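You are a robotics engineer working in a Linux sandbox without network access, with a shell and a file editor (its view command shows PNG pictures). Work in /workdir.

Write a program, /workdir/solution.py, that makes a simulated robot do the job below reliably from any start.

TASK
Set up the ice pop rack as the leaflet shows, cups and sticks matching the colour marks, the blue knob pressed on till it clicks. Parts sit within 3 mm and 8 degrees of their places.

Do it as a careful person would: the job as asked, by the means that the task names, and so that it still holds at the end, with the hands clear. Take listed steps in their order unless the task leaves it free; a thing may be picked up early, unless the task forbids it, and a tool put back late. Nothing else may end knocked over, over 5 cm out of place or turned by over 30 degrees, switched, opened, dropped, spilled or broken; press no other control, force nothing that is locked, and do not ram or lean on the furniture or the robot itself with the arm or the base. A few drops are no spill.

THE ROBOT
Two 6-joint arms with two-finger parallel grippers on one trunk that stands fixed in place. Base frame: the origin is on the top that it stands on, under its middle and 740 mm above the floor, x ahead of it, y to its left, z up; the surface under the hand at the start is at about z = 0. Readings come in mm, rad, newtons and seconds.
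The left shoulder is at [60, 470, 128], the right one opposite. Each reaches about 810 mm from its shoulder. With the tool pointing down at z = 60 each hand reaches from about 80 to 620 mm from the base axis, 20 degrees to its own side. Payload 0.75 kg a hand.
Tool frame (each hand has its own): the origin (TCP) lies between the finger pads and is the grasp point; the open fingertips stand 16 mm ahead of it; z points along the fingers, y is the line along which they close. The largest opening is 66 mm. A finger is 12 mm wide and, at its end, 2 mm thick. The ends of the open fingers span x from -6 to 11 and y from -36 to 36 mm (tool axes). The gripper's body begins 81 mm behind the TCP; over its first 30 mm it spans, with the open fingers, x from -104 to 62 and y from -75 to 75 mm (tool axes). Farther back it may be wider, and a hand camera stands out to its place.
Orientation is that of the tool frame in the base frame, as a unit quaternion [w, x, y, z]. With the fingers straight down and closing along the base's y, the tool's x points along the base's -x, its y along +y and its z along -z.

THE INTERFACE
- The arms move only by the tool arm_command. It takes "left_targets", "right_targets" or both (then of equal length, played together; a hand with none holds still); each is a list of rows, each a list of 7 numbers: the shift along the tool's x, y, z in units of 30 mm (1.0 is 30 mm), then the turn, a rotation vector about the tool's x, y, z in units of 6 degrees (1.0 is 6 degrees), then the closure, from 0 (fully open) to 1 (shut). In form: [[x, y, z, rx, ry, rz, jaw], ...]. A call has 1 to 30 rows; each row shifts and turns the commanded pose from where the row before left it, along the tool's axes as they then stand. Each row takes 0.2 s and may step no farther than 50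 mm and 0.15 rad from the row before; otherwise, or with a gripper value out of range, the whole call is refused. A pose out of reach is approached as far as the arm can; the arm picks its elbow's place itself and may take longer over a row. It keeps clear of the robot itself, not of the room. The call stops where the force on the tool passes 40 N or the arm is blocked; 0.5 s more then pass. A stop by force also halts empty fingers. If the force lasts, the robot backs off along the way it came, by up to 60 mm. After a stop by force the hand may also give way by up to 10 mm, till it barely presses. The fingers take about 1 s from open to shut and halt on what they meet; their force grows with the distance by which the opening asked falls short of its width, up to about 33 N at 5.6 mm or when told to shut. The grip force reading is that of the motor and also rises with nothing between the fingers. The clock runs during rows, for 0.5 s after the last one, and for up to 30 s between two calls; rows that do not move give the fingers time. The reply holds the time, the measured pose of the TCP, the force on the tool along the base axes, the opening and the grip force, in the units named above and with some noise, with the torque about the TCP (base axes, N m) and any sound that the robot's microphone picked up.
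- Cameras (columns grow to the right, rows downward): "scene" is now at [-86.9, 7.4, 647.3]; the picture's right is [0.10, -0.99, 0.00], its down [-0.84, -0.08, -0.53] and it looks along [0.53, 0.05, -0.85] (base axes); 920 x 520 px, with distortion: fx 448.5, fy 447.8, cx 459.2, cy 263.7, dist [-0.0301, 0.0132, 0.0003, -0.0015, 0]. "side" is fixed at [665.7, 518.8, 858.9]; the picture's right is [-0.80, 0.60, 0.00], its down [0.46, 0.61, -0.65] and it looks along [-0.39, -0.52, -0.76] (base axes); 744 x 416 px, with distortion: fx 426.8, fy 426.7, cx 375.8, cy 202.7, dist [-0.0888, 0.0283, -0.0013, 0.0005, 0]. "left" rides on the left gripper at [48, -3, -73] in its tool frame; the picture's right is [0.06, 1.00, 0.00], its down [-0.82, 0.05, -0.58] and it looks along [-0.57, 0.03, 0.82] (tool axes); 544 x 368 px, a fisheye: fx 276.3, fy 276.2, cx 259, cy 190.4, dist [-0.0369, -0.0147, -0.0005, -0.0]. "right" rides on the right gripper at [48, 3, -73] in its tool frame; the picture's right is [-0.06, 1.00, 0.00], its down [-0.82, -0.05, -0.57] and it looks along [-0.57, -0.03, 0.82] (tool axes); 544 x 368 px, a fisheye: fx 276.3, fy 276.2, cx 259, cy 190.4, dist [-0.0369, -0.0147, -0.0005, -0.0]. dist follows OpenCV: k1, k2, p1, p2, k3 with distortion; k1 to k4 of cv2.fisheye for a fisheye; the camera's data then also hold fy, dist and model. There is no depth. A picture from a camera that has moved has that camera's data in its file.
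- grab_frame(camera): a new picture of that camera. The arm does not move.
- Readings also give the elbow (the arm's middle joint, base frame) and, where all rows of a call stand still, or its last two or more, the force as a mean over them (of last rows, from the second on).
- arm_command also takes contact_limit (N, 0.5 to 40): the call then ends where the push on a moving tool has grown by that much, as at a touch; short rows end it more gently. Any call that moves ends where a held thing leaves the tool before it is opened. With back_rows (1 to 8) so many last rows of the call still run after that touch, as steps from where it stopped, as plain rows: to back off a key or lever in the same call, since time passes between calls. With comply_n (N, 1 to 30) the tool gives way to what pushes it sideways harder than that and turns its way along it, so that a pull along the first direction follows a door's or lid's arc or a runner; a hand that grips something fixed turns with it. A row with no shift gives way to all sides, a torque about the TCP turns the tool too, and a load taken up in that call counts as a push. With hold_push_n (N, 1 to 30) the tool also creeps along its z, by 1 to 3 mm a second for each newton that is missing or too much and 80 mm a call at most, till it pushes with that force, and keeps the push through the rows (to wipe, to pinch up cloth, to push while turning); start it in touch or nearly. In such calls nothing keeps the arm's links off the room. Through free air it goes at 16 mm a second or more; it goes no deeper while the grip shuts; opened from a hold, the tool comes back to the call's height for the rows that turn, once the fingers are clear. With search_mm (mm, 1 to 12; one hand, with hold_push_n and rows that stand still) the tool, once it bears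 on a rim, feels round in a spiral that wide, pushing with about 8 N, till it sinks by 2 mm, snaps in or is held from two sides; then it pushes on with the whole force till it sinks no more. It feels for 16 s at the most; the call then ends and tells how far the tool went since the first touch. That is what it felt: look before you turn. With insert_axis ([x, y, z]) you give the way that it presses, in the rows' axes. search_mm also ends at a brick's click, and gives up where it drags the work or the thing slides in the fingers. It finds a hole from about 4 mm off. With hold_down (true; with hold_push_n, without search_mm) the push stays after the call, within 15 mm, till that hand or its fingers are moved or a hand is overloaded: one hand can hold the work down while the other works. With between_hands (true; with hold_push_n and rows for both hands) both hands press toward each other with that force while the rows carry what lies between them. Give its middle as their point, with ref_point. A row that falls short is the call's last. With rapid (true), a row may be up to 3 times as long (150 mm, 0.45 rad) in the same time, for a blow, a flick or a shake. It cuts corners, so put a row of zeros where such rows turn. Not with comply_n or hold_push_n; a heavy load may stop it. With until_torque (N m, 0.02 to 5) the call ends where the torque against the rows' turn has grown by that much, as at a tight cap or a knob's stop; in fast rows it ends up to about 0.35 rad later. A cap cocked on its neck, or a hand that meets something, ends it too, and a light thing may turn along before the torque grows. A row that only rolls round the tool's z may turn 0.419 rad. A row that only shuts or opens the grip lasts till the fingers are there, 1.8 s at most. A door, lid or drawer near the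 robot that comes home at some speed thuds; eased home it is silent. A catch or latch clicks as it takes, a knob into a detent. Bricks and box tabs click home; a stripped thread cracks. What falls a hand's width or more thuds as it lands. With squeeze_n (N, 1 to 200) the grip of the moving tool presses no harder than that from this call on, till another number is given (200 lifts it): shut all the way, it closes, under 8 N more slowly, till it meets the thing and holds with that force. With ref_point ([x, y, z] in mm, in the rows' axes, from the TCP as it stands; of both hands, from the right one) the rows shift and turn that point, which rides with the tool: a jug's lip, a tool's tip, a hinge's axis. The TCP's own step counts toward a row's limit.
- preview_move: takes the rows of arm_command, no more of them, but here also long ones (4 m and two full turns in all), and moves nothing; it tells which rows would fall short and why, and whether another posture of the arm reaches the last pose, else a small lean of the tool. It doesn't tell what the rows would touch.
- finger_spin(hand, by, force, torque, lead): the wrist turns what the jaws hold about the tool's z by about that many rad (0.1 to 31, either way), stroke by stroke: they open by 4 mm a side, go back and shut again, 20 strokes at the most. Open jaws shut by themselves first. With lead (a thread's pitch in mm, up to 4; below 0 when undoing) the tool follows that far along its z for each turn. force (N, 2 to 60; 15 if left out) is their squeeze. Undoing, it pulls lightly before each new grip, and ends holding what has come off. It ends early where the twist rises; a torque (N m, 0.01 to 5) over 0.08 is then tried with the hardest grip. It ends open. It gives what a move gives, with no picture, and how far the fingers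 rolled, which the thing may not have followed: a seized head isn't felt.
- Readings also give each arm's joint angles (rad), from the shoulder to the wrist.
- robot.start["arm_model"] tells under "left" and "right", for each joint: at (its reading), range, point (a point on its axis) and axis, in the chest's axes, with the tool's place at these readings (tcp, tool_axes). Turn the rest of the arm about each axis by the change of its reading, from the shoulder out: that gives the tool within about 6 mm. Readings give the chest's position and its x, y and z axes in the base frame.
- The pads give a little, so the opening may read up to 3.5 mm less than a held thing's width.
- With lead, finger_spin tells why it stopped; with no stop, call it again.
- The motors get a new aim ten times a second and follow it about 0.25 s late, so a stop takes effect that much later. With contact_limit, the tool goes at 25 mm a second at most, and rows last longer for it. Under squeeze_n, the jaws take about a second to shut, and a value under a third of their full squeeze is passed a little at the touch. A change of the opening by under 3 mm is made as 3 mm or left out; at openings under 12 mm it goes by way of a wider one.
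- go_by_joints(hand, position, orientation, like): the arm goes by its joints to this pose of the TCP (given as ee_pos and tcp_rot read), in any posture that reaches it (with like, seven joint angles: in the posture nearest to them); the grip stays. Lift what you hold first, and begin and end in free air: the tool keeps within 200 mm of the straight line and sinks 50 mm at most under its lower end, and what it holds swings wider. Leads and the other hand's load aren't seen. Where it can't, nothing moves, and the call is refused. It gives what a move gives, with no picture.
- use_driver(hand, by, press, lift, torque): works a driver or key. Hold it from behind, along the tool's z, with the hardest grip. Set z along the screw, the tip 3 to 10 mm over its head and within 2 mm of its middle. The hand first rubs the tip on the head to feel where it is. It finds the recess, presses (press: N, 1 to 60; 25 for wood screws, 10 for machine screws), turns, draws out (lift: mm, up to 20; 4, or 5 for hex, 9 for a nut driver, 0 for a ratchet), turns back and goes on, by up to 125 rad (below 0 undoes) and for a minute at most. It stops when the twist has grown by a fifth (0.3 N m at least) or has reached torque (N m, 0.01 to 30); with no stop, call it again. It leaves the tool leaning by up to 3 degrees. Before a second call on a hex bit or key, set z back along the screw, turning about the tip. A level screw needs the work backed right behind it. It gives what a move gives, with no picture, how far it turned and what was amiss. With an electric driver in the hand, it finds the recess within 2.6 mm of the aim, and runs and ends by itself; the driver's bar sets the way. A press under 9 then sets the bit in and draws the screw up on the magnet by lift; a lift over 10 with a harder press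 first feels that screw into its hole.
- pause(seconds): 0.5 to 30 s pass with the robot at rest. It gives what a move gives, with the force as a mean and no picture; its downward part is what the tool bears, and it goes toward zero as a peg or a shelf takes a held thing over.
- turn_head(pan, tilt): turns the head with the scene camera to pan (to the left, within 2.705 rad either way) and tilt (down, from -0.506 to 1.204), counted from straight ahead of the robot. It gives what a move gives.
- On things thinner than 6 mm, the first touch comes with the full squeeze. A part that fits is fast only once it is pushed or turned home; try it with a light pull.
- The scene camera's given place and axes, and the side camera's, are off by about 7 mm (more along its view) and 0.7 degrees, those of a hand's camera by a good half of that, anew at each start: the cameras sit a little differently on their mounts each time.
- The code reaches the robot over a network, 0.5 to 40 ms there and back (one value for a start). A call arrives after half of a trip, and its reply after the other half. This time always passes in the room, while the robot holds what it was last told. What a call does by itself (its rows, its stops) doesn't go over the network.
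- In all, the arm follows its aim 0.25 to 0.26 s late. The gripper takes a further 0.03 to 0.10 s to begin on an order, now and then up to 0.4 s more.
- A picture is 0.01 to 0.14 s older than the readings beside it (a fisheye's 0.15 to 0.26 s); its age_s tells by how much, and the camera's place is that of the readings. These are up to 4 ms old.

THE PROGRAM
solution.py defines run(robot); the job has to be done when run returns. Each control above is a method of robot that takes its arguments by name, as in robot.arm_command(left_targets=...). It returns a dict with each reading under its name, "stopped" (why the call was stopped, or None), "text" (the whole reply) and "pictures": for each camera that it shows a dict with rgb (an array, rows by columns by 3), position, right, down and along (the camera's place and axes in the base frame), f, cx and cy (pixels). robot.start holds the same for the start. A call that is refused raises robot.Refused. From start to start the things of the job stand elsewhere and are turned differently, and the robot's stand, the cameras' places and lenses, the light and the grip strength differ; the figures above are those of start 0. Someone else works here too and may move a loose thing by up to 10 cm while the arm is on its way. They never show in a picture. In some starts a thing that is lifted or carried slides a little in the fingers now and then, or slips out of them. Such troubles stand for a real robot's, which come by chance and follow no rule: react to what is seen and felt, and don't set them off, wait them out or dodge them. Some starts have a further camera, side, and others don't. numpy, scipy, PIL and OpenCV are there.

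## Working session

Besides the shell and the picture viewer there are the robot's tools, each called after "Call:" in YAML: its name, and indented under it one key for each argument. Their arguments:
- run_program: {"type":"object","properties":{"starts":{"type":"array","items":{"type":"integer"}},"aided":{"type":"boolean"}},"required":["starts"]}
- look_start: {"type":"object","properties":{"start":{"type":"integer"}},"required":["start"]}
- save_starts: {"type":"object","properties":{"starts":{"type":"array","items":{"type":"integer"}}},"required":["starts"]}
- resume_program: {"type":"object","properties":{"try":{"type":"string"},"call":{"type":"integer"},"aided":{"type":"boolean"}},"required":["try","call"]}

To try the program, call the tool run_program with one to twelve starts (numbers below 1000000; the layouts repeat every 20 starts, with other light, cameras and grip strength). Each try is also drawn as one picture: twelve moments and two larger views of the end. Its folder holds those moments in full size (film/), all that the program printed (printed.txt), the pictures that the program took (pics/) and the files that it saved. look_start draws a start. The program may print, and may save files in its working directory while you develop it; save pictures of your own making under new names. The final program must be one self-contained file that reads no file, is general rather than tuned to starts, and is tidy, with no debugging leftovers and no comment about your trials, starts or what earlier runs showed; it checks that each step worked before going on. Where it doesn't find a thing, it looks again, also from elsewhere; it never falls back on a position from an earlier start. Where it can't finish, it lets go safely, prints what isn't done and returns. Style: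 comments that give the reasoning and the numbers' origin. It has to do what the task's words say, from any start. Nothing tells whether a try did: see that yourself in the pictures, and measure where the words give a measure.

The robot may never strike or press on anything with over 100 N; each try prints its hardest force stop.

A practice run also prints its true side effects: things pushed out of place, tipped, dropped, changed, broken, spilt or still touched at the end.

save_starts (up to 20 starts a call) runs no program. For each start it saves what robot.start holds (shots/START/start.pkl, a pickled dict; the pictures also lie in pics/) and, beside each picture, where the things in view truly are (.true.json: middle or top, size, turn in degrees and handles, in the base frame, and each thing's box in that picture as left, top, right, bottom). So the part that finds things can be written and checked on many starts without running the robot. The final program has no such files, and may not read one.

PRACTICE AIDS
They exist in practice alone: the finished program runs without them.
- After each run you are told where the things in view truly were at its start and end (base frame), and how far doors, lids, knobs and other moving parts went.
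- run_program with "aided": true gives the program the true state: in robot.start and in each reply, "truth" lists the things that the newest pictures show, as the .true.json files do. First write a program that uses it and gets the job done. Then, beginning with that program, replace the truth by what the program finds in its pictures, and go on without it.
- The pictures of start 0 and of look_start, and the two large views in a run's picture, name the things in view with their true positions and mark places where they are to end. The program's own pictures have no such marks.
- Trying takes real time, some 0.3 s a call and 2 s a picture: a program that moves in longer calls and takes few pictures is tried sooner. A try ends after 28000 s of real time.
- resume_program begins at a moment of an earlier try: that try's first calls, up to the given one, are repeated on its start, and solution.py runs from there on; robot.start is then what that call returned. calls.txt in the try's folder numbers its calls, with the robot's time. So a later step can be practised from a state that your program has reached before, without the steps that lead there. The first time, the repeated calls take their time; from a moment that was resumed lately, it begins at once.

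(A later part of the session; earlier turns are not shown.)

```bash
cd /workdir; ls dev runs | head -200
```

```text
dev:
_e.py
_t.py
all_views.sh
basic.py
build.py
e1.py
ed.py
final_a.py
flt.py
geo.py
grab.py
hooks.py
ims.py
kin0.py
leads.py
lib.py
m1.py
m10.py
m11.py
m12.py
m13.py
m14.py
m15.py
m16.py
m17.py
m2.py
m3.py
m4.py
m5.py
m6.py
m7.py
m8.py
m9.py
m_aim.py
m_aim2.py
m_col.py
m_col2.py
m_col3.py
m_col4.py
m_col5.py
obs3.pkl
pics.py
py
replay.py
sh.py
src_before_tidy
state.py
t_cal.py
t_dips.py
t_drop.py
t_grip.py
t_grips.py
t_hover.py
t_moved.py
t_moved2.py
t_one.py
t_onguide.py
t_oor.py
t_plan.py
t_review.py
t_seated.py
t_slides.py
t_stray.py
t_survey.py
t_trouble.py
t_views.py
t_yaw.py
util.py
x_dip.py
x_lay.py
x_twist.py

runs:
002_start0
003_start1
004_start15
005_start1
006_start1
007_start1
008_start1
009_start1
010_start1
011_start1
011_start15
012_start15
013_start0
013_start13
013_start16
013_start3
013_start4
013_start5
013_start6
013_start7
014_start10
014_start11
014_start12
014_start14
014_start16
014_start17
014_start18
014_start19
014_start2
014_start3
014_start8
014_start9
015_start16
016_start20
016_start21
016_start23
016_start24
016_start26
016_start29
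016_start30
016_start32
016_start33
016_start35
016_start37
016_start38
017_start21
018_start15
018_start17
018_start4
018_start8
019_start40
019_start41
019_start42
019_start43
019_start44
019_start45
019_start47
019_start51
019_start54
019_start56
019_start58
019_start59
020_start40
021_start40
022_start60
022_start63
022_start66
022_start68
022_start69
022_start70
022_start72
022_start73
022_start75
022_start76
022_start77
022_start78
023_start80
023_start81
023_start82
023_start83
023_start84
023_start85
023_start87
023_start91
023_start94
023_start96
023_start98
023_start99
024_start101
024_start102
024_start103
024_start106
024_start107
024_start108
024_start109
024_start110
024_start112
024_start113
024_start115
024_start117
025_start107
026_start103
027_start103
028_start120
028_start123
028_start124
028_start125
028_start126
028_start129
028_start131
028_start132
028_start133
028_start134
028_start136
028_start138
029_start140
029_start141
029_start142
029_start143
029_start144
029_start147
029_start148
029_start150
029_start155
029_start156
029_start157
```

```bash
cd /workdir; cat dev/build.py dev/hooks.py; cat src/80_job*
```

```text
# python dev/build.py [final] [RUN:CALL] [extra.py]
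import glob,sys,pickle
s=''.join(open(f).read() for f in sorted(glob.glob('/workdir/src/*.py')))
if 'final' in sys.argv: s=''.join(l for l in s.splitlines(True) if not l.rstrip().endswith('#D'))
else:
    s+=open('/workdir/dev/hooks.py').read()
    for a in sys.argv[1:]:
        if ':' in a:
            from util import rundir;r,c=a.split(':');c=int(c);S=pickle.load(open(rundir(r)+'/states.pkl','rb'))
            if c not in S: sys.exit(f'states: {list(S)}')
            s+=f'\nRESUME={S[c]!r}\n'
        elif a.endswith('.py'): s+='\n'+open(a).read()
compile(s,'solution','exec');open('/workdir/solution.py','w').write(s);print(len(s.splitlines()),'lines')


# ---------------------------------------------------------------- development only
import pickle as _pickle, time as _time, traceback as _tb, os as _os
np.set_printoptions(suppress=True, linewidth=200, precision=2)
_D = {"n": 0, "t": 0, "log": [], "pic": 0, "t0": _time.time(), "truth": None, "dir": "."}


def note(*a):
    if _D["dir"] == "." and "f" not in _D:
        _D["f"] = open("notes.txt", "w")
    print(f"[{_D['n']} {_D['t']:.0f}s]", *[f"{x:.2f}" if isinstance(x, float) else x for x in a], flush=True, file=_D.get("f"))


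def show(name, sights):
    if not sights or _D["dir"] is None:
        return
    v = sights[0].view
    k = 2 if v.fisheye else 1.5
    im = cv2.resize(v.rgb, None, fx=k, fy=k, interpolation=cv2.INTER_CUBIC)
    for s in sights:
        e = Edges(s, 3)
        if len(e.points):
            for p, b in zip(e.start, e.choose(s.seen, 1.0)[1]):
                cv2.circle(im, tuple(int(round(x)) for x in ((p + .5) * k - .5) * 8), 7, (255, 0, 255) if b < .3 else (0, 0, 255), -1, cv2.LINE_AA, 3)
    cv2.imwrite(f"{_D['dir']}/v{_D['n']:04d}_{name}.jpg", (im[::-1, ::-1] if v.fisheye else im)[..., ::-1], [1, 80])


def show_world(name, w, v, thing=None):
    ts = [t for t in w.known() if t.kind is not BATTENS and (not v.fisheye or norm(t.middle - v.T[:3, 3]) < 400)]
    show(name, [sight(v, t.kind.shape, t.T, w.covers(v, [t])) for t in ts])
    lost = [str(t) for t in w.loose if t.T is None and not t.held]
    if thing is not None and thing.T is not None:
        tr = [t for t in _D["truth"] or [] if t["name"].endswith(thing.kind.name)]
        tr = min(tr, key=lambda t: norm(thing.middle - t["centre"]), default=None)
        note(name, thing.middle, f"tilt {tilt(thing.T) / DEG:.0f}", *(["true off", thing.middle - tr["centre"], tr["tilt"]] if tr else []), *(["lost", lost] if lost else []))
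    else:
        note(name, "lost", lost)


class _Spy:
    def __init__(s, robot):
        s._r, s.start, s.Refused = robot, robot.start, robot.Refused
        s._add("start", {}, robot.start)

    def _add(s, n, k, r):
        d = {a: b for a, b in r.items() if a != "pictures"}
        d["pictures"] = {c: dict(p, rgb=cv2.imencode(".png", p["rgb"])[1]) for c, p in r.get("pictures", {}).items()}
        _D["log"].append((n, k, d, None))
        _D["t"] = r.get("time_s", _D["t"])
        if "truth" in r and n == "grab_frame":
            _D["truth"] = r["truth"]["things"] if isinstance(r["truth"], dict) else r["truth"]
        extra = [l for l in r.get("text", "").split("\n") if "sound" in l or "hear" in l or "microphone" in l]
        if extra:
            note("SOUND", extra)

    def __getattr__(s, n):
        def f(**k):
            _D["n"] += 1
            try:
                r = getattr(s._r, n)(**k)
            except s.Refused as e:
                note("REFUSED", n, e)
                _D["log"].append((n, k, {"refused": str(e)}, None))
                raise
            s._add(n, k, r)
            return r
        return f


def dev_begin(robot):
    return _Spy(robot)


def dev_end(job):
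    note("real", _time.time() - _D["t0"], "cpu", _time.process_time(), "pictures", sum(l[0] == "grab_frame" for l in _D["log"]))
    if _D["dir"] == ".":
        _pickle.dump(_D["log"], open("log.pkl", "wb"))


def dev_state(job):
    w = job.world
    seats = job.seats()
    return dict(arms=[(a.offsets, a.mount, a.lag.weights, a.lag.spread, a.aim, a.adrift, a.jaw) for a in job.arms],
                things=[(t.T, seats.index(t.home) if t.home else None) for t in [w.rack, w.leaflet, w.battens] + w.loose],
                marks=w.marks, table=w.table, head=job.head_error)


def dev_dump(job):
    _D.setdefault("states", {})[_D["n"]] = _pickle.dumps(dev_state(job))
    if _D["dir"] == ".":
        _pickle.dump(_D["states"], open("states.pkl", "wb"))


def dev_resume(job):
    if "RESUME" not in globals():
        return False
    s, w = _pickle.loads(RESUME), job.world
    w.marks, w.table, job.head_error = s["marks"], s["table"], s["head"]
    for a, v in zip(job.arms, s["arms"]):
        a.offsets, a.mount, a.lag.weights, a.lag.spread, a.aim, a.adrift, a.jaw = v
    for t, (T, h) in zip([w.rack, w.leaflet, w.battens] + w.loose, s["things"]):
        t.T, t.home = T, None if h is None else job.seats()[h]
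    if "EXPERIMENT" in globals():
        EXPERIMENT(job)
    return True
# ---------------------------------------------------------------- the job

Seat = collections.namedtuple("Seat", "kind colour y z")   # where a part's top ends up, in the rack's frame


def fitted_mount(nominal, shots):
    """A hand camera's pose in the tool's frame, from the fingers' outlines in a list of (picture, opening)."""
    def sights(d):
        return [Sight(view, blade, inv(nominal @ nudge(d)) @ pose((0, side * opening / 2, 0)), [], "dark")
                for view, opening in shots for side, blade in FINGER_BLADES.items()]

    # The task's 4 mm and 0.4 degrees are only the usual error; the search goes to three times that.
    return nominal @ nudge(search_and_fit(sights, [3.5, 3.5, 6, 0.004, 0.004, 0.004], 20000, 16).x)


def camera_error(view, rack, spread):
    """The fit of a nudge to a picture's camera that brings the rack's edges to where they show."""
    return search_and_fit(lambda d: [sight(view, RACK.shape, rack, view.covers, camera=view.T @ nudge(d))],
                          spread, 12000, 10)


class Job:
    def __init__(self, robot):
        self.robot, self.world = robot, World()
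        self.arms = [Arm(robot, hand) for hand in SIDES]
        self.head_error = np.eye(4)
        self.handled, self.trail = None, None   # the part last gone for, and where it last was

    # ---- looking and getting about

    def look(self, arm=None):
        """A picture from an arm's camera, or from the head's."""
        camera = arm.hand if arm else "scene"
        covers = self.rest_of_robot(arm)
        if arm:
            covers.append((fingers(round(arm.opening), 1.0), arm.tool))
        view = View(self.robot.grab_frame(camera=camera)["pictures"][camera], covers)
        view.T = arm.tool @ arm.mount if arm else view.T @ self.head_error
        return view

    def rest_of_robot(self, arm):
        return [(STAND, np.eye(4))] + [body for other in self.arms if other is not arm for body in other.bodies()]

    def obstacles(self, arm):
        return self.world.bodies() + self.rest_of_robot(arm)

    def travel(self, arm, goal, opening=None):
        """Take an arm to these joint angles, with the other one parked. Gives whether it got there."""
        if goal is not PARKED:
            for other in self.arms:
                if other is not arm:
                    self.park(other)
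        for _ in range(3):
            path = way_between(arm, goal, max(opening or 0, arm.opening), self.obstacles(arm))
            if path is None:
                note("no way")  #D
                return False
            if opening is not None:
                arm.jaw = 1 - opening / WIDEST
            if arm.follow(path):
                return True
        return False

    def park(self, arm):
        if np.abs(arm.q - PARKED).max() > 0.15 and not self.travel(arm, PARKED):
            raise Unfinished(f"the {arm.hand} arm finds no free way back")

    def can_stand(self, arm, tool, room):
        q = joints_for(arm.hand, tool)
        bodies = arm_bodies(arm.hand, q, WIDEST)
        return (leeway(q) > 0.1 and lowest(bodies[:3]) > 110 and self.world.is_indoors(tool)
                and arm_clearance(bodies, self.obstacles(arm), room + 1) > room)

    # ---- getting to know the table and the robot

    def find_fixtures(self):
        """Find the rack and the leaflet, turning the head where they don't show."""
        world = self.world
        for head in (None, (0.0, 1.0), (0.4, 0.95), (-0.4, 0.95), (0.0, 0.75)):
            if head:
                self.robot.turn_head(pan=head[0], tilt=head[1])
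            view = self.look()
            world.find_table(view)
            if world.find_rack(view) and world.find_leaflet(view):
                return view
        raise Unfinished("the rack or its leaflet is not to be seen")

    def shoot_rack(self, arm):
        """Pictures of the rack from three sides, with the angles read and the opening, which differs in each."""
        side, shots = SIDES[arm.hand], []
        for at, camera_side, lean, opening in (((0, 150, 125), 90, 10, 66), ((-90, 90, 125), 170, 5, 50),
                                               ((0, 70, 120), 90, 35, 34)):
            wanted = self.world.rack.T @ tool_pose(np.multiply(at, (1, side, 1)), side * camera_side * DEG, lean * DEG)
            inward = unit((shoulder(arm.hand) - wanted[:3, 3]) * (1, 1, 0))
            tools = (shifted(wanted, by * inward) for by in range(0, 240, 20))
            tool = next((T for T in tools if self.can_stand(arm, T, 30)), None)
            if tool is not None and self.travel(arm, joints_for(arm.hand, tool), opening):
                shots.append((self.look(arm), arm.angles, arm.opening))
        return shots

    def calibrate(self, scene):
        """The readings are off by some degrees in each joint, and each camera sits a little off its mount.
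        The fingers show how a hand's camera sits, and the rack, seen from three sides by each, shows the rest."""
        world, sightings = self.world, []
        guess = np.r_[world.rack.T[:2, 3], heading(world.rack.T[:, 0])]

        def errors(x):
            """In standard deviations, for the rack's x, y and heading and the twelve joints' offsets."""
            rack, offsets = pose((x[0], x[1], DECK), rot_z(x[2])), dict(zip(self.arms, x[3:].reshape(2, 6)))
            found = [miss(tool_at(arm.hand, angles + offsets[arm]) @ arm.mount, rack @ inv(seen), (0, 0, 100))
                     / np.repeat([0.8, 0.005], 3) for arm, angles, seen in sightings]
            return np.r_[(x[:3] - guess) / (12, 12, 0.015), x[3:] / np.tile(np.repeat([0.012, 0.04], 3), 2), *found]

        for arm in self.arms:
            shots = self.shoot_rack(arm)
            arm.mount = fitted_mount(arm.mount, [(view, opening) for view, _, opening in shots])
            for view, angles, opening in shots:
                tool = tool_at(arm.hand, angles + arm.offsets)
                view.T, view.covers = tool @ arm.mount, [(fingers(round(opening), 1.0), tool)]
                known = any(a is arm for a, _, _ in sightings)
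                found = camera_error(view, world.rack.T, np.repeat([4, 0.015] if known else [9, 0.04], 3))
                note("rack", found.x * [1, 1, 1, 57, 57, 57], found.shares[0])  #D
                show("cal", [sight(view, RACK.shape, world.rack.T, view.covers, camera=view.T @ nudge(found.x))])  #D
                if found.shares[0] > 0.55:
                    sightings.append((arm, angles, inv(view.T @ nudge(found.x)) @ world.rack.T))
                    x = least_squares(errors, np.r_[guess, np.zeros(12)], loss="soft_l1", f_scale=2).x
                    world.rack.T = pose((x[0], x[1], DECK), rot_z(x[2]))
                    self.arms[0].offsets, self.arms[1].offsets = x[3:].reshape(2, 6)
            if not any(a is arm for a, _, _ in sightings):
                raise Unfinished(f"the {arm.hand} hand's camera doesn't make out the rack")
        note("offsets", x[:2], x[2:] / DEG, "\n", errors(x)[15:].reshape(-1, 6))  #D
        self.head_error = nudge(camera_error(scene, world.rack.T, [5, 5, 9, 0.008, 0.008, 0.008]).x)
        note("head", as_nudge(self.head_error) * [1, 1, 1, 57, 57, 57])  #D
        scene = View(scene.picture, scene.covers)
        scene.T = scene.T @ self.head_error
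        world.find_table(scene)
        world.find_leaflet(scene)
        return scene

    def survey(self):
        for arm in self.arms:
            self.park(arm)
        view = self.look()
        self.world.update(view)
        show_world("survey", self.world, view)  #D
        return view

    def unseen(self, view, points):
        """Which points a picture doesn't show."""
        own = apply(inv(view.T), points)
        reach = 380 if view.fisheye else np.inf   # from farther, a stick's handle is under 9 pixels wide in a fisheye
        hidden = ~view.shows(view.lens(own), 15) | (own[:, 2] < 20) | (norm(own, axis=1) > reach)
        for shape, T in view.covers + self.world.bodies():
            back = inv(T)
            hidden[~hidden] = shape.hides(apply(back, view.T[:3, 3]), apply(back, points[~hidden]))
        return hidden

    def hunt(self, wanted):
        """Look for missing things with the head, then with the hands: where one was lost or the head can't see."""
        world, view = self.world, self.survey()
        if all(t.T is not None for t in wanted):
            return
        grid = np.array(list(itertools.product(range(-40, 720, 22), range(-700, 701, 22), [8.0])))
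        grid = grid[(world.inside_table(grid) > 30) & (STAND.distance(grid) > 10)]
        for shape, T in world.bodies():
            grid = grid[shape.distance(apply(inv(T), grid)) > 6]
        behind, aside = apply(inv(world.leaflet.T), grid)[:, :2].T
        grid = grid[behind < np.where(np.abs(aside) < 210, 0, 150)]
        worth = 0.05 + self.unseen(view, grid)
        if self.handled in wanted:
            worth *= 1 + 8 * np.exp(-(norm(grid[:, :2] - self.trail[:2], axis=1) / 150) ** 2)
        lens, rng = self.look(self.arms[0]), np.random.default_rng(len(grid))
        for _ in range(14):
            options = []
            for target in rng.choice(grid, 150, p=worth / worth.sum()):
                arm = self.arms[rng.integers(2)]
                tool = tool_pose((0, 0, 0), rng.uniform(-np.pi, np.pi), rng.uniform(-35, 25) * DEG)
                # The clearest part of a hand's picture lies 15 degrees off the fingers' way, beside their tips.
                sightline = tool[:3, :3] @ (-0.26, 0, 0.97)
                tool[:3, 3] = target - rng.uniform(220, 280) * sightline - tool[:3, :3] @ arm.mount[:3, 3]
                if self.can_stand(arm, tool, 25):
                    lens.T, lens.covers = tool @ arm.mount, [(fingers(WIDEST), tool)]
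                    options.append((worth @ self.unseen(lens, grid), arm, tool))
            _, arm, tool = min(options, key=lambda o: o[0], default=(0, None, None))
< truncated lines 304-456 >
...e("dipped", apply(inv(seat) @ arm.tool @ arm.grip, foot) - foot, arm.reply[arm.hand + "_contact_force"])  #D
                for goal, stride in ((entry.end + 8, 12), (entry.end, 4)):
                    if height() > goal + 1 and not arm.feel(tool_for(goal), stride):
                        break
                    note("down", apply(inv(seat) @ arm.tool @ arm.grip, foot) - foot, arm.reply[arm.hand + "_contact_force"])  #D
            if height() > entry.enough:
                note("held back", apply(inv(seat) @ arm.tool @ arm.grip, foot) - foot, arm.reply[arm.hand + "_contact_force"])  #D
                look_again()   # it may be home all the same, if it has slid down in the fingers
            if height() < entry.enough:
                return True
            if height() > entry.height - 8:
                belief *= np.where((np.abs(spots - offset()[:2]) < 0.8 * np.array(entry.play)).all(1), 0.1, 1)
                # About a third of what the arm strays on the way down comes again; the rest is chance.
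                stray += np.clip(offset()[:2] - aside - stray, -3, 3) / 3
            arm.glide(shifted(arm.tool, (entry.height + 10 - height()) * UP), 10)
        return False

    def set_down(self, arm, T):
        """Put the held part on the table, after a look at the spot. Gives whether it got there."""
        world, view = self.world, self.look(arm)
        self.see_grip(arm, view)
        world.update(view, 260)
        if (clearance([(arm.load.kind.hull, T)], world.bodies([world.battens]), 5) < 5
                or room_for(arm, shifted(T, 3 * UP) @ inv(arm.grip), arm.width + 6, world.bodies()) < 0
                or not arm.glide(shifted(T, 8 * UP) @ inv(arm.grip))):
            return False
        arm.trim(shifted(T, 8 * UP) @ inv(arm.grip), PAD, (5, 5, 3, 0.025, 0.025, 0.1))
        arm.feel(shifted(T, -4 * UP) @ inv(arm.grip), 3, 4)
        note("set down", (arm.tool @ arm.grip)[2, 3] - T[2, 3])  #D
        return True

    def let_go(self, arm):
        thing, arm.load = arm.load, None
        thing.T, thing.held = arm.tool @ arm.grip, False
        self.trail = thing.middle
        arm.set_jaws(arm.width + 15)
        arm.glide(backed_off(arm.tool, STANDOFF - 10), 8)

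    def put(self, arm, place, T):
        """Take the held part to a place and let go of it there. Gives False, still holding it, where that fails."""
        thing, over = arm.load, shifted(T, (place.rise + 8) * UP)
        if not self.travel(arm, joints_for(arm.hand, over @ inv(arm.grip))):
            return False
        arm.clicked = False
        if not (self.insert(arm, place, T) if place.holder else self.set_down(arm, T)):
            return False
        locks = place.holder and thing.kind is KNOB
        if locks:
            arm.press(35)   # short of the robot's stop at 40 N, after which it would back off and pull at the knob
        self.let_go(arm)
        if locks and not arm.clicked:
            # The knob may have slid in the grip; the shut fingertips can't slide past its top.
            start = arm.tool
            tips = pose(T[:3, 3] + 8 * UP - start[:3, :3] @ PAD, start[:3, :3])
            arm.set_jaws(0)
            arm.glide(shifted(tips, 10 * UP))
            arm.trim(shifted(tips, 10 * UP), PAD, (1.5, 1.5, 3, 0.05, 0.05, 0.05))
            arm.feel(shifted(tips, -4 * UP), 4)
            arm.press(40)
            arm.glide(start)
        return True

    def put_aside(self, arm, origin):
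        """Put the held part where its grip allows, so that it can be taken anew."""
        options = [(place.penalty + awkwardness(arm.hand, T @ inv(arm.grip), place.rise), place, T)
                   for place in stopovers(self.world, arm.load, True) + origin for T in place.kind.alike(place.T)]
        roomy = ((place, T) for cost, place, T in sorted(options, key=lambda o: o[0])
                 if cost < np.inf and room_for(arm, T @ inv(arm.grip), arm.width + 15, place.others) > 1)
        if not any(self.put(arm, place, T) for place, T in itertools.islice(roomy, 3)):
            raise Unfinished(f"there is no place to put {arm.load} down")

    def drag(self, thing):
        """Draw a part that no grasp reaches toward open table, with the shut fingertips pressed on its top."""
        world, plan = self.world, best_drag(self.world, self.arms, thing)
        if plan is None:
            raise Unfinished(f"neither hand gets at {thing}")
        arm, tool, by = plan
        note("===== drag", thing, thing.middle, arm.hand, by, tool[:3, 2])  #D
        self.handled, self.trail = thing, thing.middle
        world.setbacks.append(tool)
        if not self.travel(arm, joints_for(arm.hand, backed_off(tool, STANDOFF)), 0):
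            return
        planned, view = thing.T, self.look(arm)
        world.seek(view, thing)
        show_world("hover", world, view, thing)  #D
        if (thing.T is None or norm(thing.middle - self.trail) > 10
                or thing.T[:3, 2] @ planned[:3, 2] < np.cos(15 * DEG)):
            return
        tool = shifted(tool, (top_of(thing.kind, thing.T) - top_of(thing.kind, planned)) * (1, 1, 0))
        if not arm.glide(shifted(tool, 12 * UP)):
            return
        arm.trim(shifted(tool, 12 * UP), PAD, (1.5, 1.5, 4, 0.05, 0.05, 0.05))
        arm.feel(shifted(tool, -5 * UP), 3, 4)
        note("pressed", miss(arm.tool, tool, PAD), arm.reply[arm.hand + "_contact_force"])  #D
        arm.wipe(by, 14)
        note("dragged", miss(arm.tool, shifted(tool, by), PAD), arm.reply[arm.hand + "_contact_force"])  #D
        arm.glide(backed_off(shifted(arm.tool, 15 * UP), 40))
        thing.T = shifted(thing.T, by)
        view = self.look(arm)
        world.seek(view, thing)
        show_world("hover", world, view, thing)  #D

    def check(self, arm, thing, seat):
        """See whether a part sits in its seat. The seats centre the parts, so one that is off is far off."""
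        world, view = self.world, self.look(arm)
        nominal = self.seat_pose(seat)
        thing.T = nominal
        seen = self.see_holder(arm, view, world.guide if seat.kind is GUIDE else self.holder(seat), nominal)
        if seat.kind is GUIDE:
            T, there = seen, nominal
        else:
            there = shifted(nominal, arm.drift) if seen is None else seen
            T, share = world.refine(view, thing.kind, there, thing.colour, [thing])
            show("check", [self.last, sight(view, thing.kind.shape, T, world.covers(view, [thing]), thing.colour)])  #D
            note("share", share)  #D
            T = T if share > 0.4 else None
        if T is not None and (seat.kind is not KNOB or arm.clicked):
            # One picture tells a thing's distance far less well than its direction.
            off, sightline = T[:3, 3] - there[:3, 3], unit(there[:3, 3] - view.T[:3, 3])
            note("check", thing, off, norm(np.cross(off, sightline)), off @ sightline, gap(there, thing.kind.nearest(T, there))[1] / DEG)  #D
            turn = gap(there, thing.kind.nearest(T, there))[1]
            if norm(np.cross(off, sightline)) < 3 and abs(off @ sightline) < 7 and turn < 12 * DEG:
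                thing.home = seat
                return True
        note("CHECK FAILED")  #D
        world.seek(view, thing)
        return False

    def review(self, stick):
        """Look at a seated stick once more: each one that goes in jogs the others, and a slot lets its stick turn
        by 10 degrees. One that stands askew is gripped and turned square. Gives whether it was found right."""
        world, place = self.world, Place(self.world, stick, stick.T, self.world.guide)
        carry = best_carry(self.arms, place, place)
        if not carry:
            return True
        arm, grasp = carry.arm, carry.grasp
        note("===== review", stick, stick.home.y, arm.hand, grasp.width, round(grasp.lean / DEG), round(float(carry.cost), 1))  #D
        if not self.travel(arm, joints_for(arm.hand, backed_off(carry.tool, STANDOFF)), grasp.opening):
            return False
        view = self.look(arm)
        T, share = world.refine(view, STICK, shifted(carry.end, arm.drift), stick.colour, [stick])
        show("review", [sight(view, STICK.shape, T, world.covers(view, [stick]), stick.colour)])  #D
        note("turned", as_nudge(inv(carry.end) @ T) * [1, 1, 1, 57, 57, 57], share)  #D
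        if share < 0.4 or gap(T, carry.end)[0] > 9:
            note("CHECK FAILED")  #D
            stick.home = None
            world.seek(view, stick)
            return False
        # The task allows 8 degrees; half of that leaves room for the picture's error and a last jog.
        if gap(T, carry.end)[1] < 4 * DEG:
            return True
        tool, square = T @ grasp.tool, pose(T[:3, 3], carry.end[:3, :3])
        if arm.glide(backed_off(tool, 22)) and arm.close_in(tool):
            arm.set_jaws(0)
            goal = square @ inv(T) @ arm.tool
            arm.glide(goal)
            arm.trim(goal, PAD, (2.5, 2.5, 2.5, 0.05, 0.05, 0.025), 2)
            note("SQUARED", arm.opening, miss(arm.tool, goal, PAD) * [1, 1, 1, 57, 57, 57])  #D
            arm.set_jaws(grasp.opening)
        arm.glide(backed_off(arm.tool, STANDOFF - 10), 8)
        return False

    # ---- the leaflet's steps

    def seat_pose(self, seat):
        if seat.kind in (KNOB, STICK):
            return self.world.guide.T @ pose((0, seat.y, seat.z - 20))
        return self.world.rack.T @ pose((0, seat.y, seat.z))

    def holder(self, seat):
        return self.world.guide if seat.kind in (KNOB, STICK) else self.world.rack

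    def seats(self):
        """In the leaflet's order: left cups, right cups, guide, knob, left sticks, right sticks."""
        marks = list(zip(self.world.marks, SLOTS))
        return ([Seat(CUP, colour, y, 12) for colour, y in marks]
                + [Seat(GUIDE, "pale", 0, 20), Seat(KNOB, "blue", 0, 46)]
                + [Seat(STICK, colour, y, 48) for colour, y in marks])

    def open_seats(self):
        return [seat for seat in self.seats() if all(t.home != seat for t in self.world.loose)]

    def work_on(self, seat):
        """Carry a part one stage toward a seat."""
        world = self.world
        things = [t for t in world.loose if (t.kind, t.colour) == seat[:2] and not t.home]
        if missing := [t for t in things if t.T is None]:
            self.hunt(missing)
        # Of two like parts, one that is on its way goes first, else the one farther to the seat's side.
        # One that lies on the rack can't be left there.
        known = sorted((t for t in things if t.T is not None),
                       key=lambda t: (t is not self.handled, -t.middle[1] * seat.y))
        known = [t for t in known if t.middle[2] > DECK] or known
        for thing in known:
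            goal = Place(world, thing, self.seat_pose(seat), self.holder(seat))
            if route := best_route(world, self.arms, thing, goal):
                break
        else:
            if not known:
                raise Unfinished(f"{things[0]} is not to be found")
            return self.drag(known[0])
        note("=====", thing, thing.middle, seat.y, [(c.arm.hand, c.grasp.width, round(c.grasp.lean / DEG), round(float(c.cost), 1)) for c in route])  #D
        self.handled, self.trail = thing, thing.middle
        carry, arm = route[0], route[0].arm
        if not self.travel(arm, joints_for(arm.hand, backed_off(carry.tool, STANDOFF)), carry.grasp.opening):
            world.setbacks.append(carry.tool)
            return
        if gap(thing.T, self.seat_pose(seat))[0] < 12 and self.check(arm, thing, seat):
            return
        origin = [Place(world, thing, carry.tool @ inv(carry.grasp.tool))] * (thing.kind is GUIDE)
        with self.minding_slips(arm):
            if not self.take(thing, carry):
                world.setbacks.append(carry.tool)
            elif not self.put(arm, carry.place, carry.end):
                world.setbacks.append(carry.end @ carry.grasp.tool)
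                self.put_aside(arm, origin)
            elif len(route) == 1:
                self.check(arm, thing, seat)

    @contextlib.contextmanager
    def minding_slips(self, arm):
        try:
            yield
        except Slipped:
            note("SLIPPED", arm.reply["text"].split("time_s")[0], arm.tool[:3, 3])  #D
            arm.load.held, arm.load = False, None
            self.trail = arm.tool[:3, 3]
            arm.glide(shifted(arm.tool, 30 * UP))

    def get_ready(self):
        if dev_resume(self): return  #D
        for arm in self.arms:
            self.park(arm)
        scene = self.find_fixtures()
        self.world.update(scene)
        scene = self.calibrate(scene)
        for thing in self.world.loose:
            thing.T = None
        self.world.update(scene)
        show_world("survey", self.world, scene)  #D

    def fill_seats(self):
        tries = collections.Counter()
        while seats := self.open_seats():
            dev_dump(self)  #D
            if not tries[seats[0]]:
                self.world.setbacks = []
            tries[seats[0]] += 1
            if tries[seats[0]] > 16:
                raise Unfinished(f"16 tries did not get the {seats[0].kind.name} into its place")
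            self.work_on(seats[0])
            # With the hands out of the way, the head sees whether the parts are all still where they were left.
            self.survey()

    def work(self):
        self.get_ready()
        for _ in range(5):
            self.fill_seats()
            sticks = sorted((t for t in self.world.pops if t.kind is STICK), key=lambda t: t.home.y)
            right = [self.review(stick) for stick in sticks]
            self.survey()
            if all(right) and not self.open_seats():
                return
        raise Unfinished("the sticks were not all seen to stand square in their slots")

    def withdraw(self):
        """Put down whatever is held, at the worst on what lies under it, and get the hands clear."""
        for arm in sorted(self.arms, key=lambda a: a.load is None):
            with contextlib.suppress(Unfinished, self.robot.Refused), self.minding_slips(arm):
                if arm.load:
                    self.put_aside(arm, [])
            with contextlib.suppress(Unfinished, self.robot.Refused), self.minding_slips(arm):
                if arm.load:
                    arm.feel(shifted(arm.tool, -lowest(arm.bodies()) * UP), 6, 4)
                    self.let_go(arm)
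                self.park(arm)


def run(robot):
    robot = dev_begin(robot)  #D
    job = Job(robot)
    try:
        job.work()
        print("The rack is set up.")
    except Exception as trouble:   # whatever it is, nothing may be left hanging in a hand
        note("FAILED", _tb.format_exc())  #D
        job.withdraw()
        print(f"Not finished: {trouble}.")
        for thing in job.world.pops + [job.world.guide, job.world.knob]:
            if not thing.home:
                print(f"Not in its place: {thing}.")
    finally:  #D
        dev_end(job)  #D
```

```bash
cd /workdir; sed -n 168,325p src/80_job*.py
```

```text
        grid = grid[behind < np.where(np.abs(aside) < 210, 0, 150)]
        worth = 0.05 + self.unseen(view, grid)
        if self.handled in wanted:
            worth *= 1 + 8 * np.exp(-(norm(grid[:, :2] - self.trail[:2], axis=1) / 150) ** 2)
        lens, rng = self.look(self.arms[0]), np.random.default_rng(len(grid))
        for _ in range(14):
            options = []
            for target in rng.choice(grid, 150, p=worth / worth.sum()):
                arm = self.arms[rng.integers(2)]
                tool = tool_pose((0, 0, 0), rng.uniform(-np.pi, np.pi), rng.uniform(-35, 25) * DEG)
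                # The clearest part of a hand's picture lies 15 degrees off the fingers' way, beside their tips.
                sightline = tool[:3, :3] @ (-0.26, 0, 0.97)
                tool[:3, 3] = target - rng.uniform(220, 280) * sightline - tool[:3, :3] @ arm.mount[:3, 3]
                if self.can_stand(arm, tool, 25):
                    lens.T, lens.covers = tool @ arm.mount, [(fingers(WIDEST), tool)]
                    options.append((worth @ self.unseen(lens, grid), arm, tool))
            _, arm, tool = min(options, key=lambda o: o[0], default=(0, None, None))
            if arm and self.travel(arm, joints_for(arm.hand, tool), WIDEST):
                view = self.look(arm)
                world.update(view, 400)
                show_world("hunt", world, view)  #D
                if all(t.T is not None for t in wanted):
                    return
                worth[~self.unseen(view, grid)] *= 0.15

    # ---- taking and putting

    def take(self, thing, carry):
        """Look at a part from close by, and lift it. Gives False, with empty hands, where it is not as planned."""
        world, arm, grasp = self.world, carry.arm, carry.grasp
        planned = carry.tool @ inv(grasp.tool)
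        view = self.look(arm)
        world.seek(view, thing)
        show_world("hover", world, view, thing)  #D
        for back, slack in ((22, 20), (0, 6)):
            if thing.T is None:
                break
            T = thing.kind.nearest(thing.T, planned)
            tool, (far, turn) = T @ grasp.tool, gap(T, planned)
            settled = thing.kind.nearest(world.settled(thing), T)
            room = room_for(arm, settled @ grasp.tool, grasp.opening, world.bodies([thing]))
            note("seen off by", as_nudge(inv(planned) @ T) * [1, 1, 1, 57, 57, 57])  #D
            if far > slack or turn > 20 * DEG or room < -2:
                break
            planned = T
            if back:
                if not arm.glide(backed_off(tool, back)):
                    break
                view = self.look(arm)
                world.recheck(view, thing)
                show_world("near", world, view, thing)  #D
                continue
            if arm.close_in(tool):
                arm.set_jaws(0)
                note("width", arm.opening, miss(arm.tool, tool, PAD) * [1, 1, 1, 57, 57, 57])  #D
                # The pads give, so the opening reads about 1.2 mm less than the width.
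                if abs(arm.opening + 1.2 - grasp.width) < 3:
                    # Shutting centres the part between the fingers and squares it to them.
                    d = as_nudge(inv(arm.tool) @ tool) * (1, 0, 1, 0, 1, 0)
                    rise = Place(world, thing, T).rise
                    arm.load, arm.grip, arm.width = thing, nudge(d) @ inv(grasp.tool), arm.opening
                    thing.T, thing.held, thing.home = None, True, None
                    # A stick that is jammed aslant in a slot comes out along its own length.
                    way = T[:3, 2] / T[2, 2] if thing.kind is STICK and leans(T) else UP
                    arm.glide(shifted(arm.tool, (rise + 4) * way), 10)
                    return True
                arm.set_jaws(grasp.opening)
        if gap(arm.tool, backed_off(carry.tool, STANDOFF))[0] > 15:
            arm.glide(backed_off(arm.tool, 40))
        return False

    def see_grip(self, arm, view):
        """Measure how the part sits in the fingers; it may have slid or swung."""
        thing, about = arm.load, apply(inv(arm.grip), PAD)
        holders = [t for t in (self.world.rack, self.world.guide) if t.T is not None]
        covers = view.covers[-1:] + [(t.kind.shape, t.T) for t in holders]

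        def sights(d):
            return [sight(view, thing.kind.shape, arm.tool @ varied(arm.grip, d, about), covers, thing.colour)]

        # The knob is too short and round to show a small swing.
        swing = 0.004 if thing.kind is KNOB else 0.03
        near = fit(sights, [2.5, 1, 2.5, 0.025, swing, 0.025], (10, 5, 3))
        wide = search_and_fit(sights, [5, 1, 6, 0.025, 8 * swing, 0.025], 1500, 2)
        found = wide if wide.shares[0] > near.shares[0] + 0.1 else near
        note("grip", found.x * [1, 1, 1, 57, 57, 57], near.shares[0], wide.shares[0])  #D
        if found.shares[0] > 0.3:
            arm.grip = varied(arm.grip, found.x, about)
        view.covers.append((thing.kind.hull, arm.tool @ arm.grip))

    def see_holder(self, arm, view, holder, seat):
        """Where a hand's picture puts a seat of the rack or the guide, or None. What is left of the arm's error
        cancels that way, since the held part is measured in the same picture."""
        shape = GUIDE_HOLES if holder.kind is GUIDE else holder.kind.shape
        covers, about = self.world.covers(view, [holder]), apply(inv(holder.T), seat[:3, 3])
        T = shifted(holder.T, arm.drift)
        found = fit(lambda d: [sight(view, shape, varied(T, d, about), covers)],
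                    [2.5, 2.5, 1.5, 0.012, 0.012, 0.012], (8, 4, 3))
        note("holder", (found.x + np.r_[arm.drift, 0, 0, 0]) * [1, 1, 1, 57, 57, 57], found.shares[0], np.diag(found.spread)[:3] ** 0.5)  #D
        self.last = sight(view, shape, varied(T, found.x, about), covers)  #D
        if found.shares[0] < 0.35 or np.diag(found.spread)[:2].max() > 1:
            return None
        seen = varied(shifted(seat, arm.drift), found.x, (0, 0, 0))
        arm.drift = arm.drift + 0.3 * found.x[:3]
        return seen

    def insert(self, arm, place, nominal):
        """Line the held part up over its seat by sight, and feel it down. Gives whether it went in."""
        kind = arm.load.kind
        entry, foot = ENTRIES[kind], -2 * kind.hull.half[2] * UP
        seat = shifted(nominal, arm.drift)

        def look_again():
            nonlocal seat
            view = self.look(arm)
            self.see_grip(arm, view)
            seen = self.see_holder(arm, view, place.holder, nominal)
            show("aim", [self.last, sight(view, arm.load.kind.shape, arm.tool @ arm.grip, view.covers[-2:-1], arm.load.colour)])  #D
            seat = seat if seen is None else seen

        def tool_for(z):
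            return seat @ pose((*aside, z)) @ inv(arm.grip)

        def hover():
            """Where the shoulder's arc through the mouth of the seat begins; from 10 mm up the foot doesn't hide it."""
            return tool_at(arm.hand, swung(arm.hand, joints_for(arm.hand, tool_for(entry.height - 2)), 12))

        def offset():
            return apply(inv(seat) @ arm.tool @ arm.grip, foot) - foot

        def height():
            return offset()[2]

        def astray():
            note("error", miss(arm.tool, hover(), apply(arm.grip, foot)) * [1, 1, 1, 57, 57, 57])  #D
            return np.abs(miss(arm.tool, hover(), apply(arm.grip, foot)) / entry.tolerance).max()

        # The guide hides the whole rack under it, so the rack is looked at past its side.
        over = arm.tool
        if kind is GUIDE:
            arm.glide(shifted(over, -50 * nominal[:3, 0]))
        look_again()
        if kind is GUIDE:
            arm.glide(over)
        # The seat lies a mm or so from where it is seen. Each miss tells where it is not, and the next aim
        # is the spot with the most belief within the play.
        spots = np.array(list(itertools.product(np.arange(-5, 5.1, 0.5), repeat=2)))
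        belief = (1 + (spots ** 2).sum(1) / 4) ** -3
        covered = np.exp(-(((spots[:, None] - spots) / entry.play) ** 2).sum(2))
        stray = np.zeros(2)
        for misses in range(10):
            if kind is STICK and misses in (3, 6):
                # A seated stick may have sprung out and be lying on this slot, hidden by the held one.
                back = arm.q
                self.survey()
                if self.world.is_covered(arm.load, nominal) or not self.travel(arm, back):
                    note("COVERED")  #D
                    return False
```

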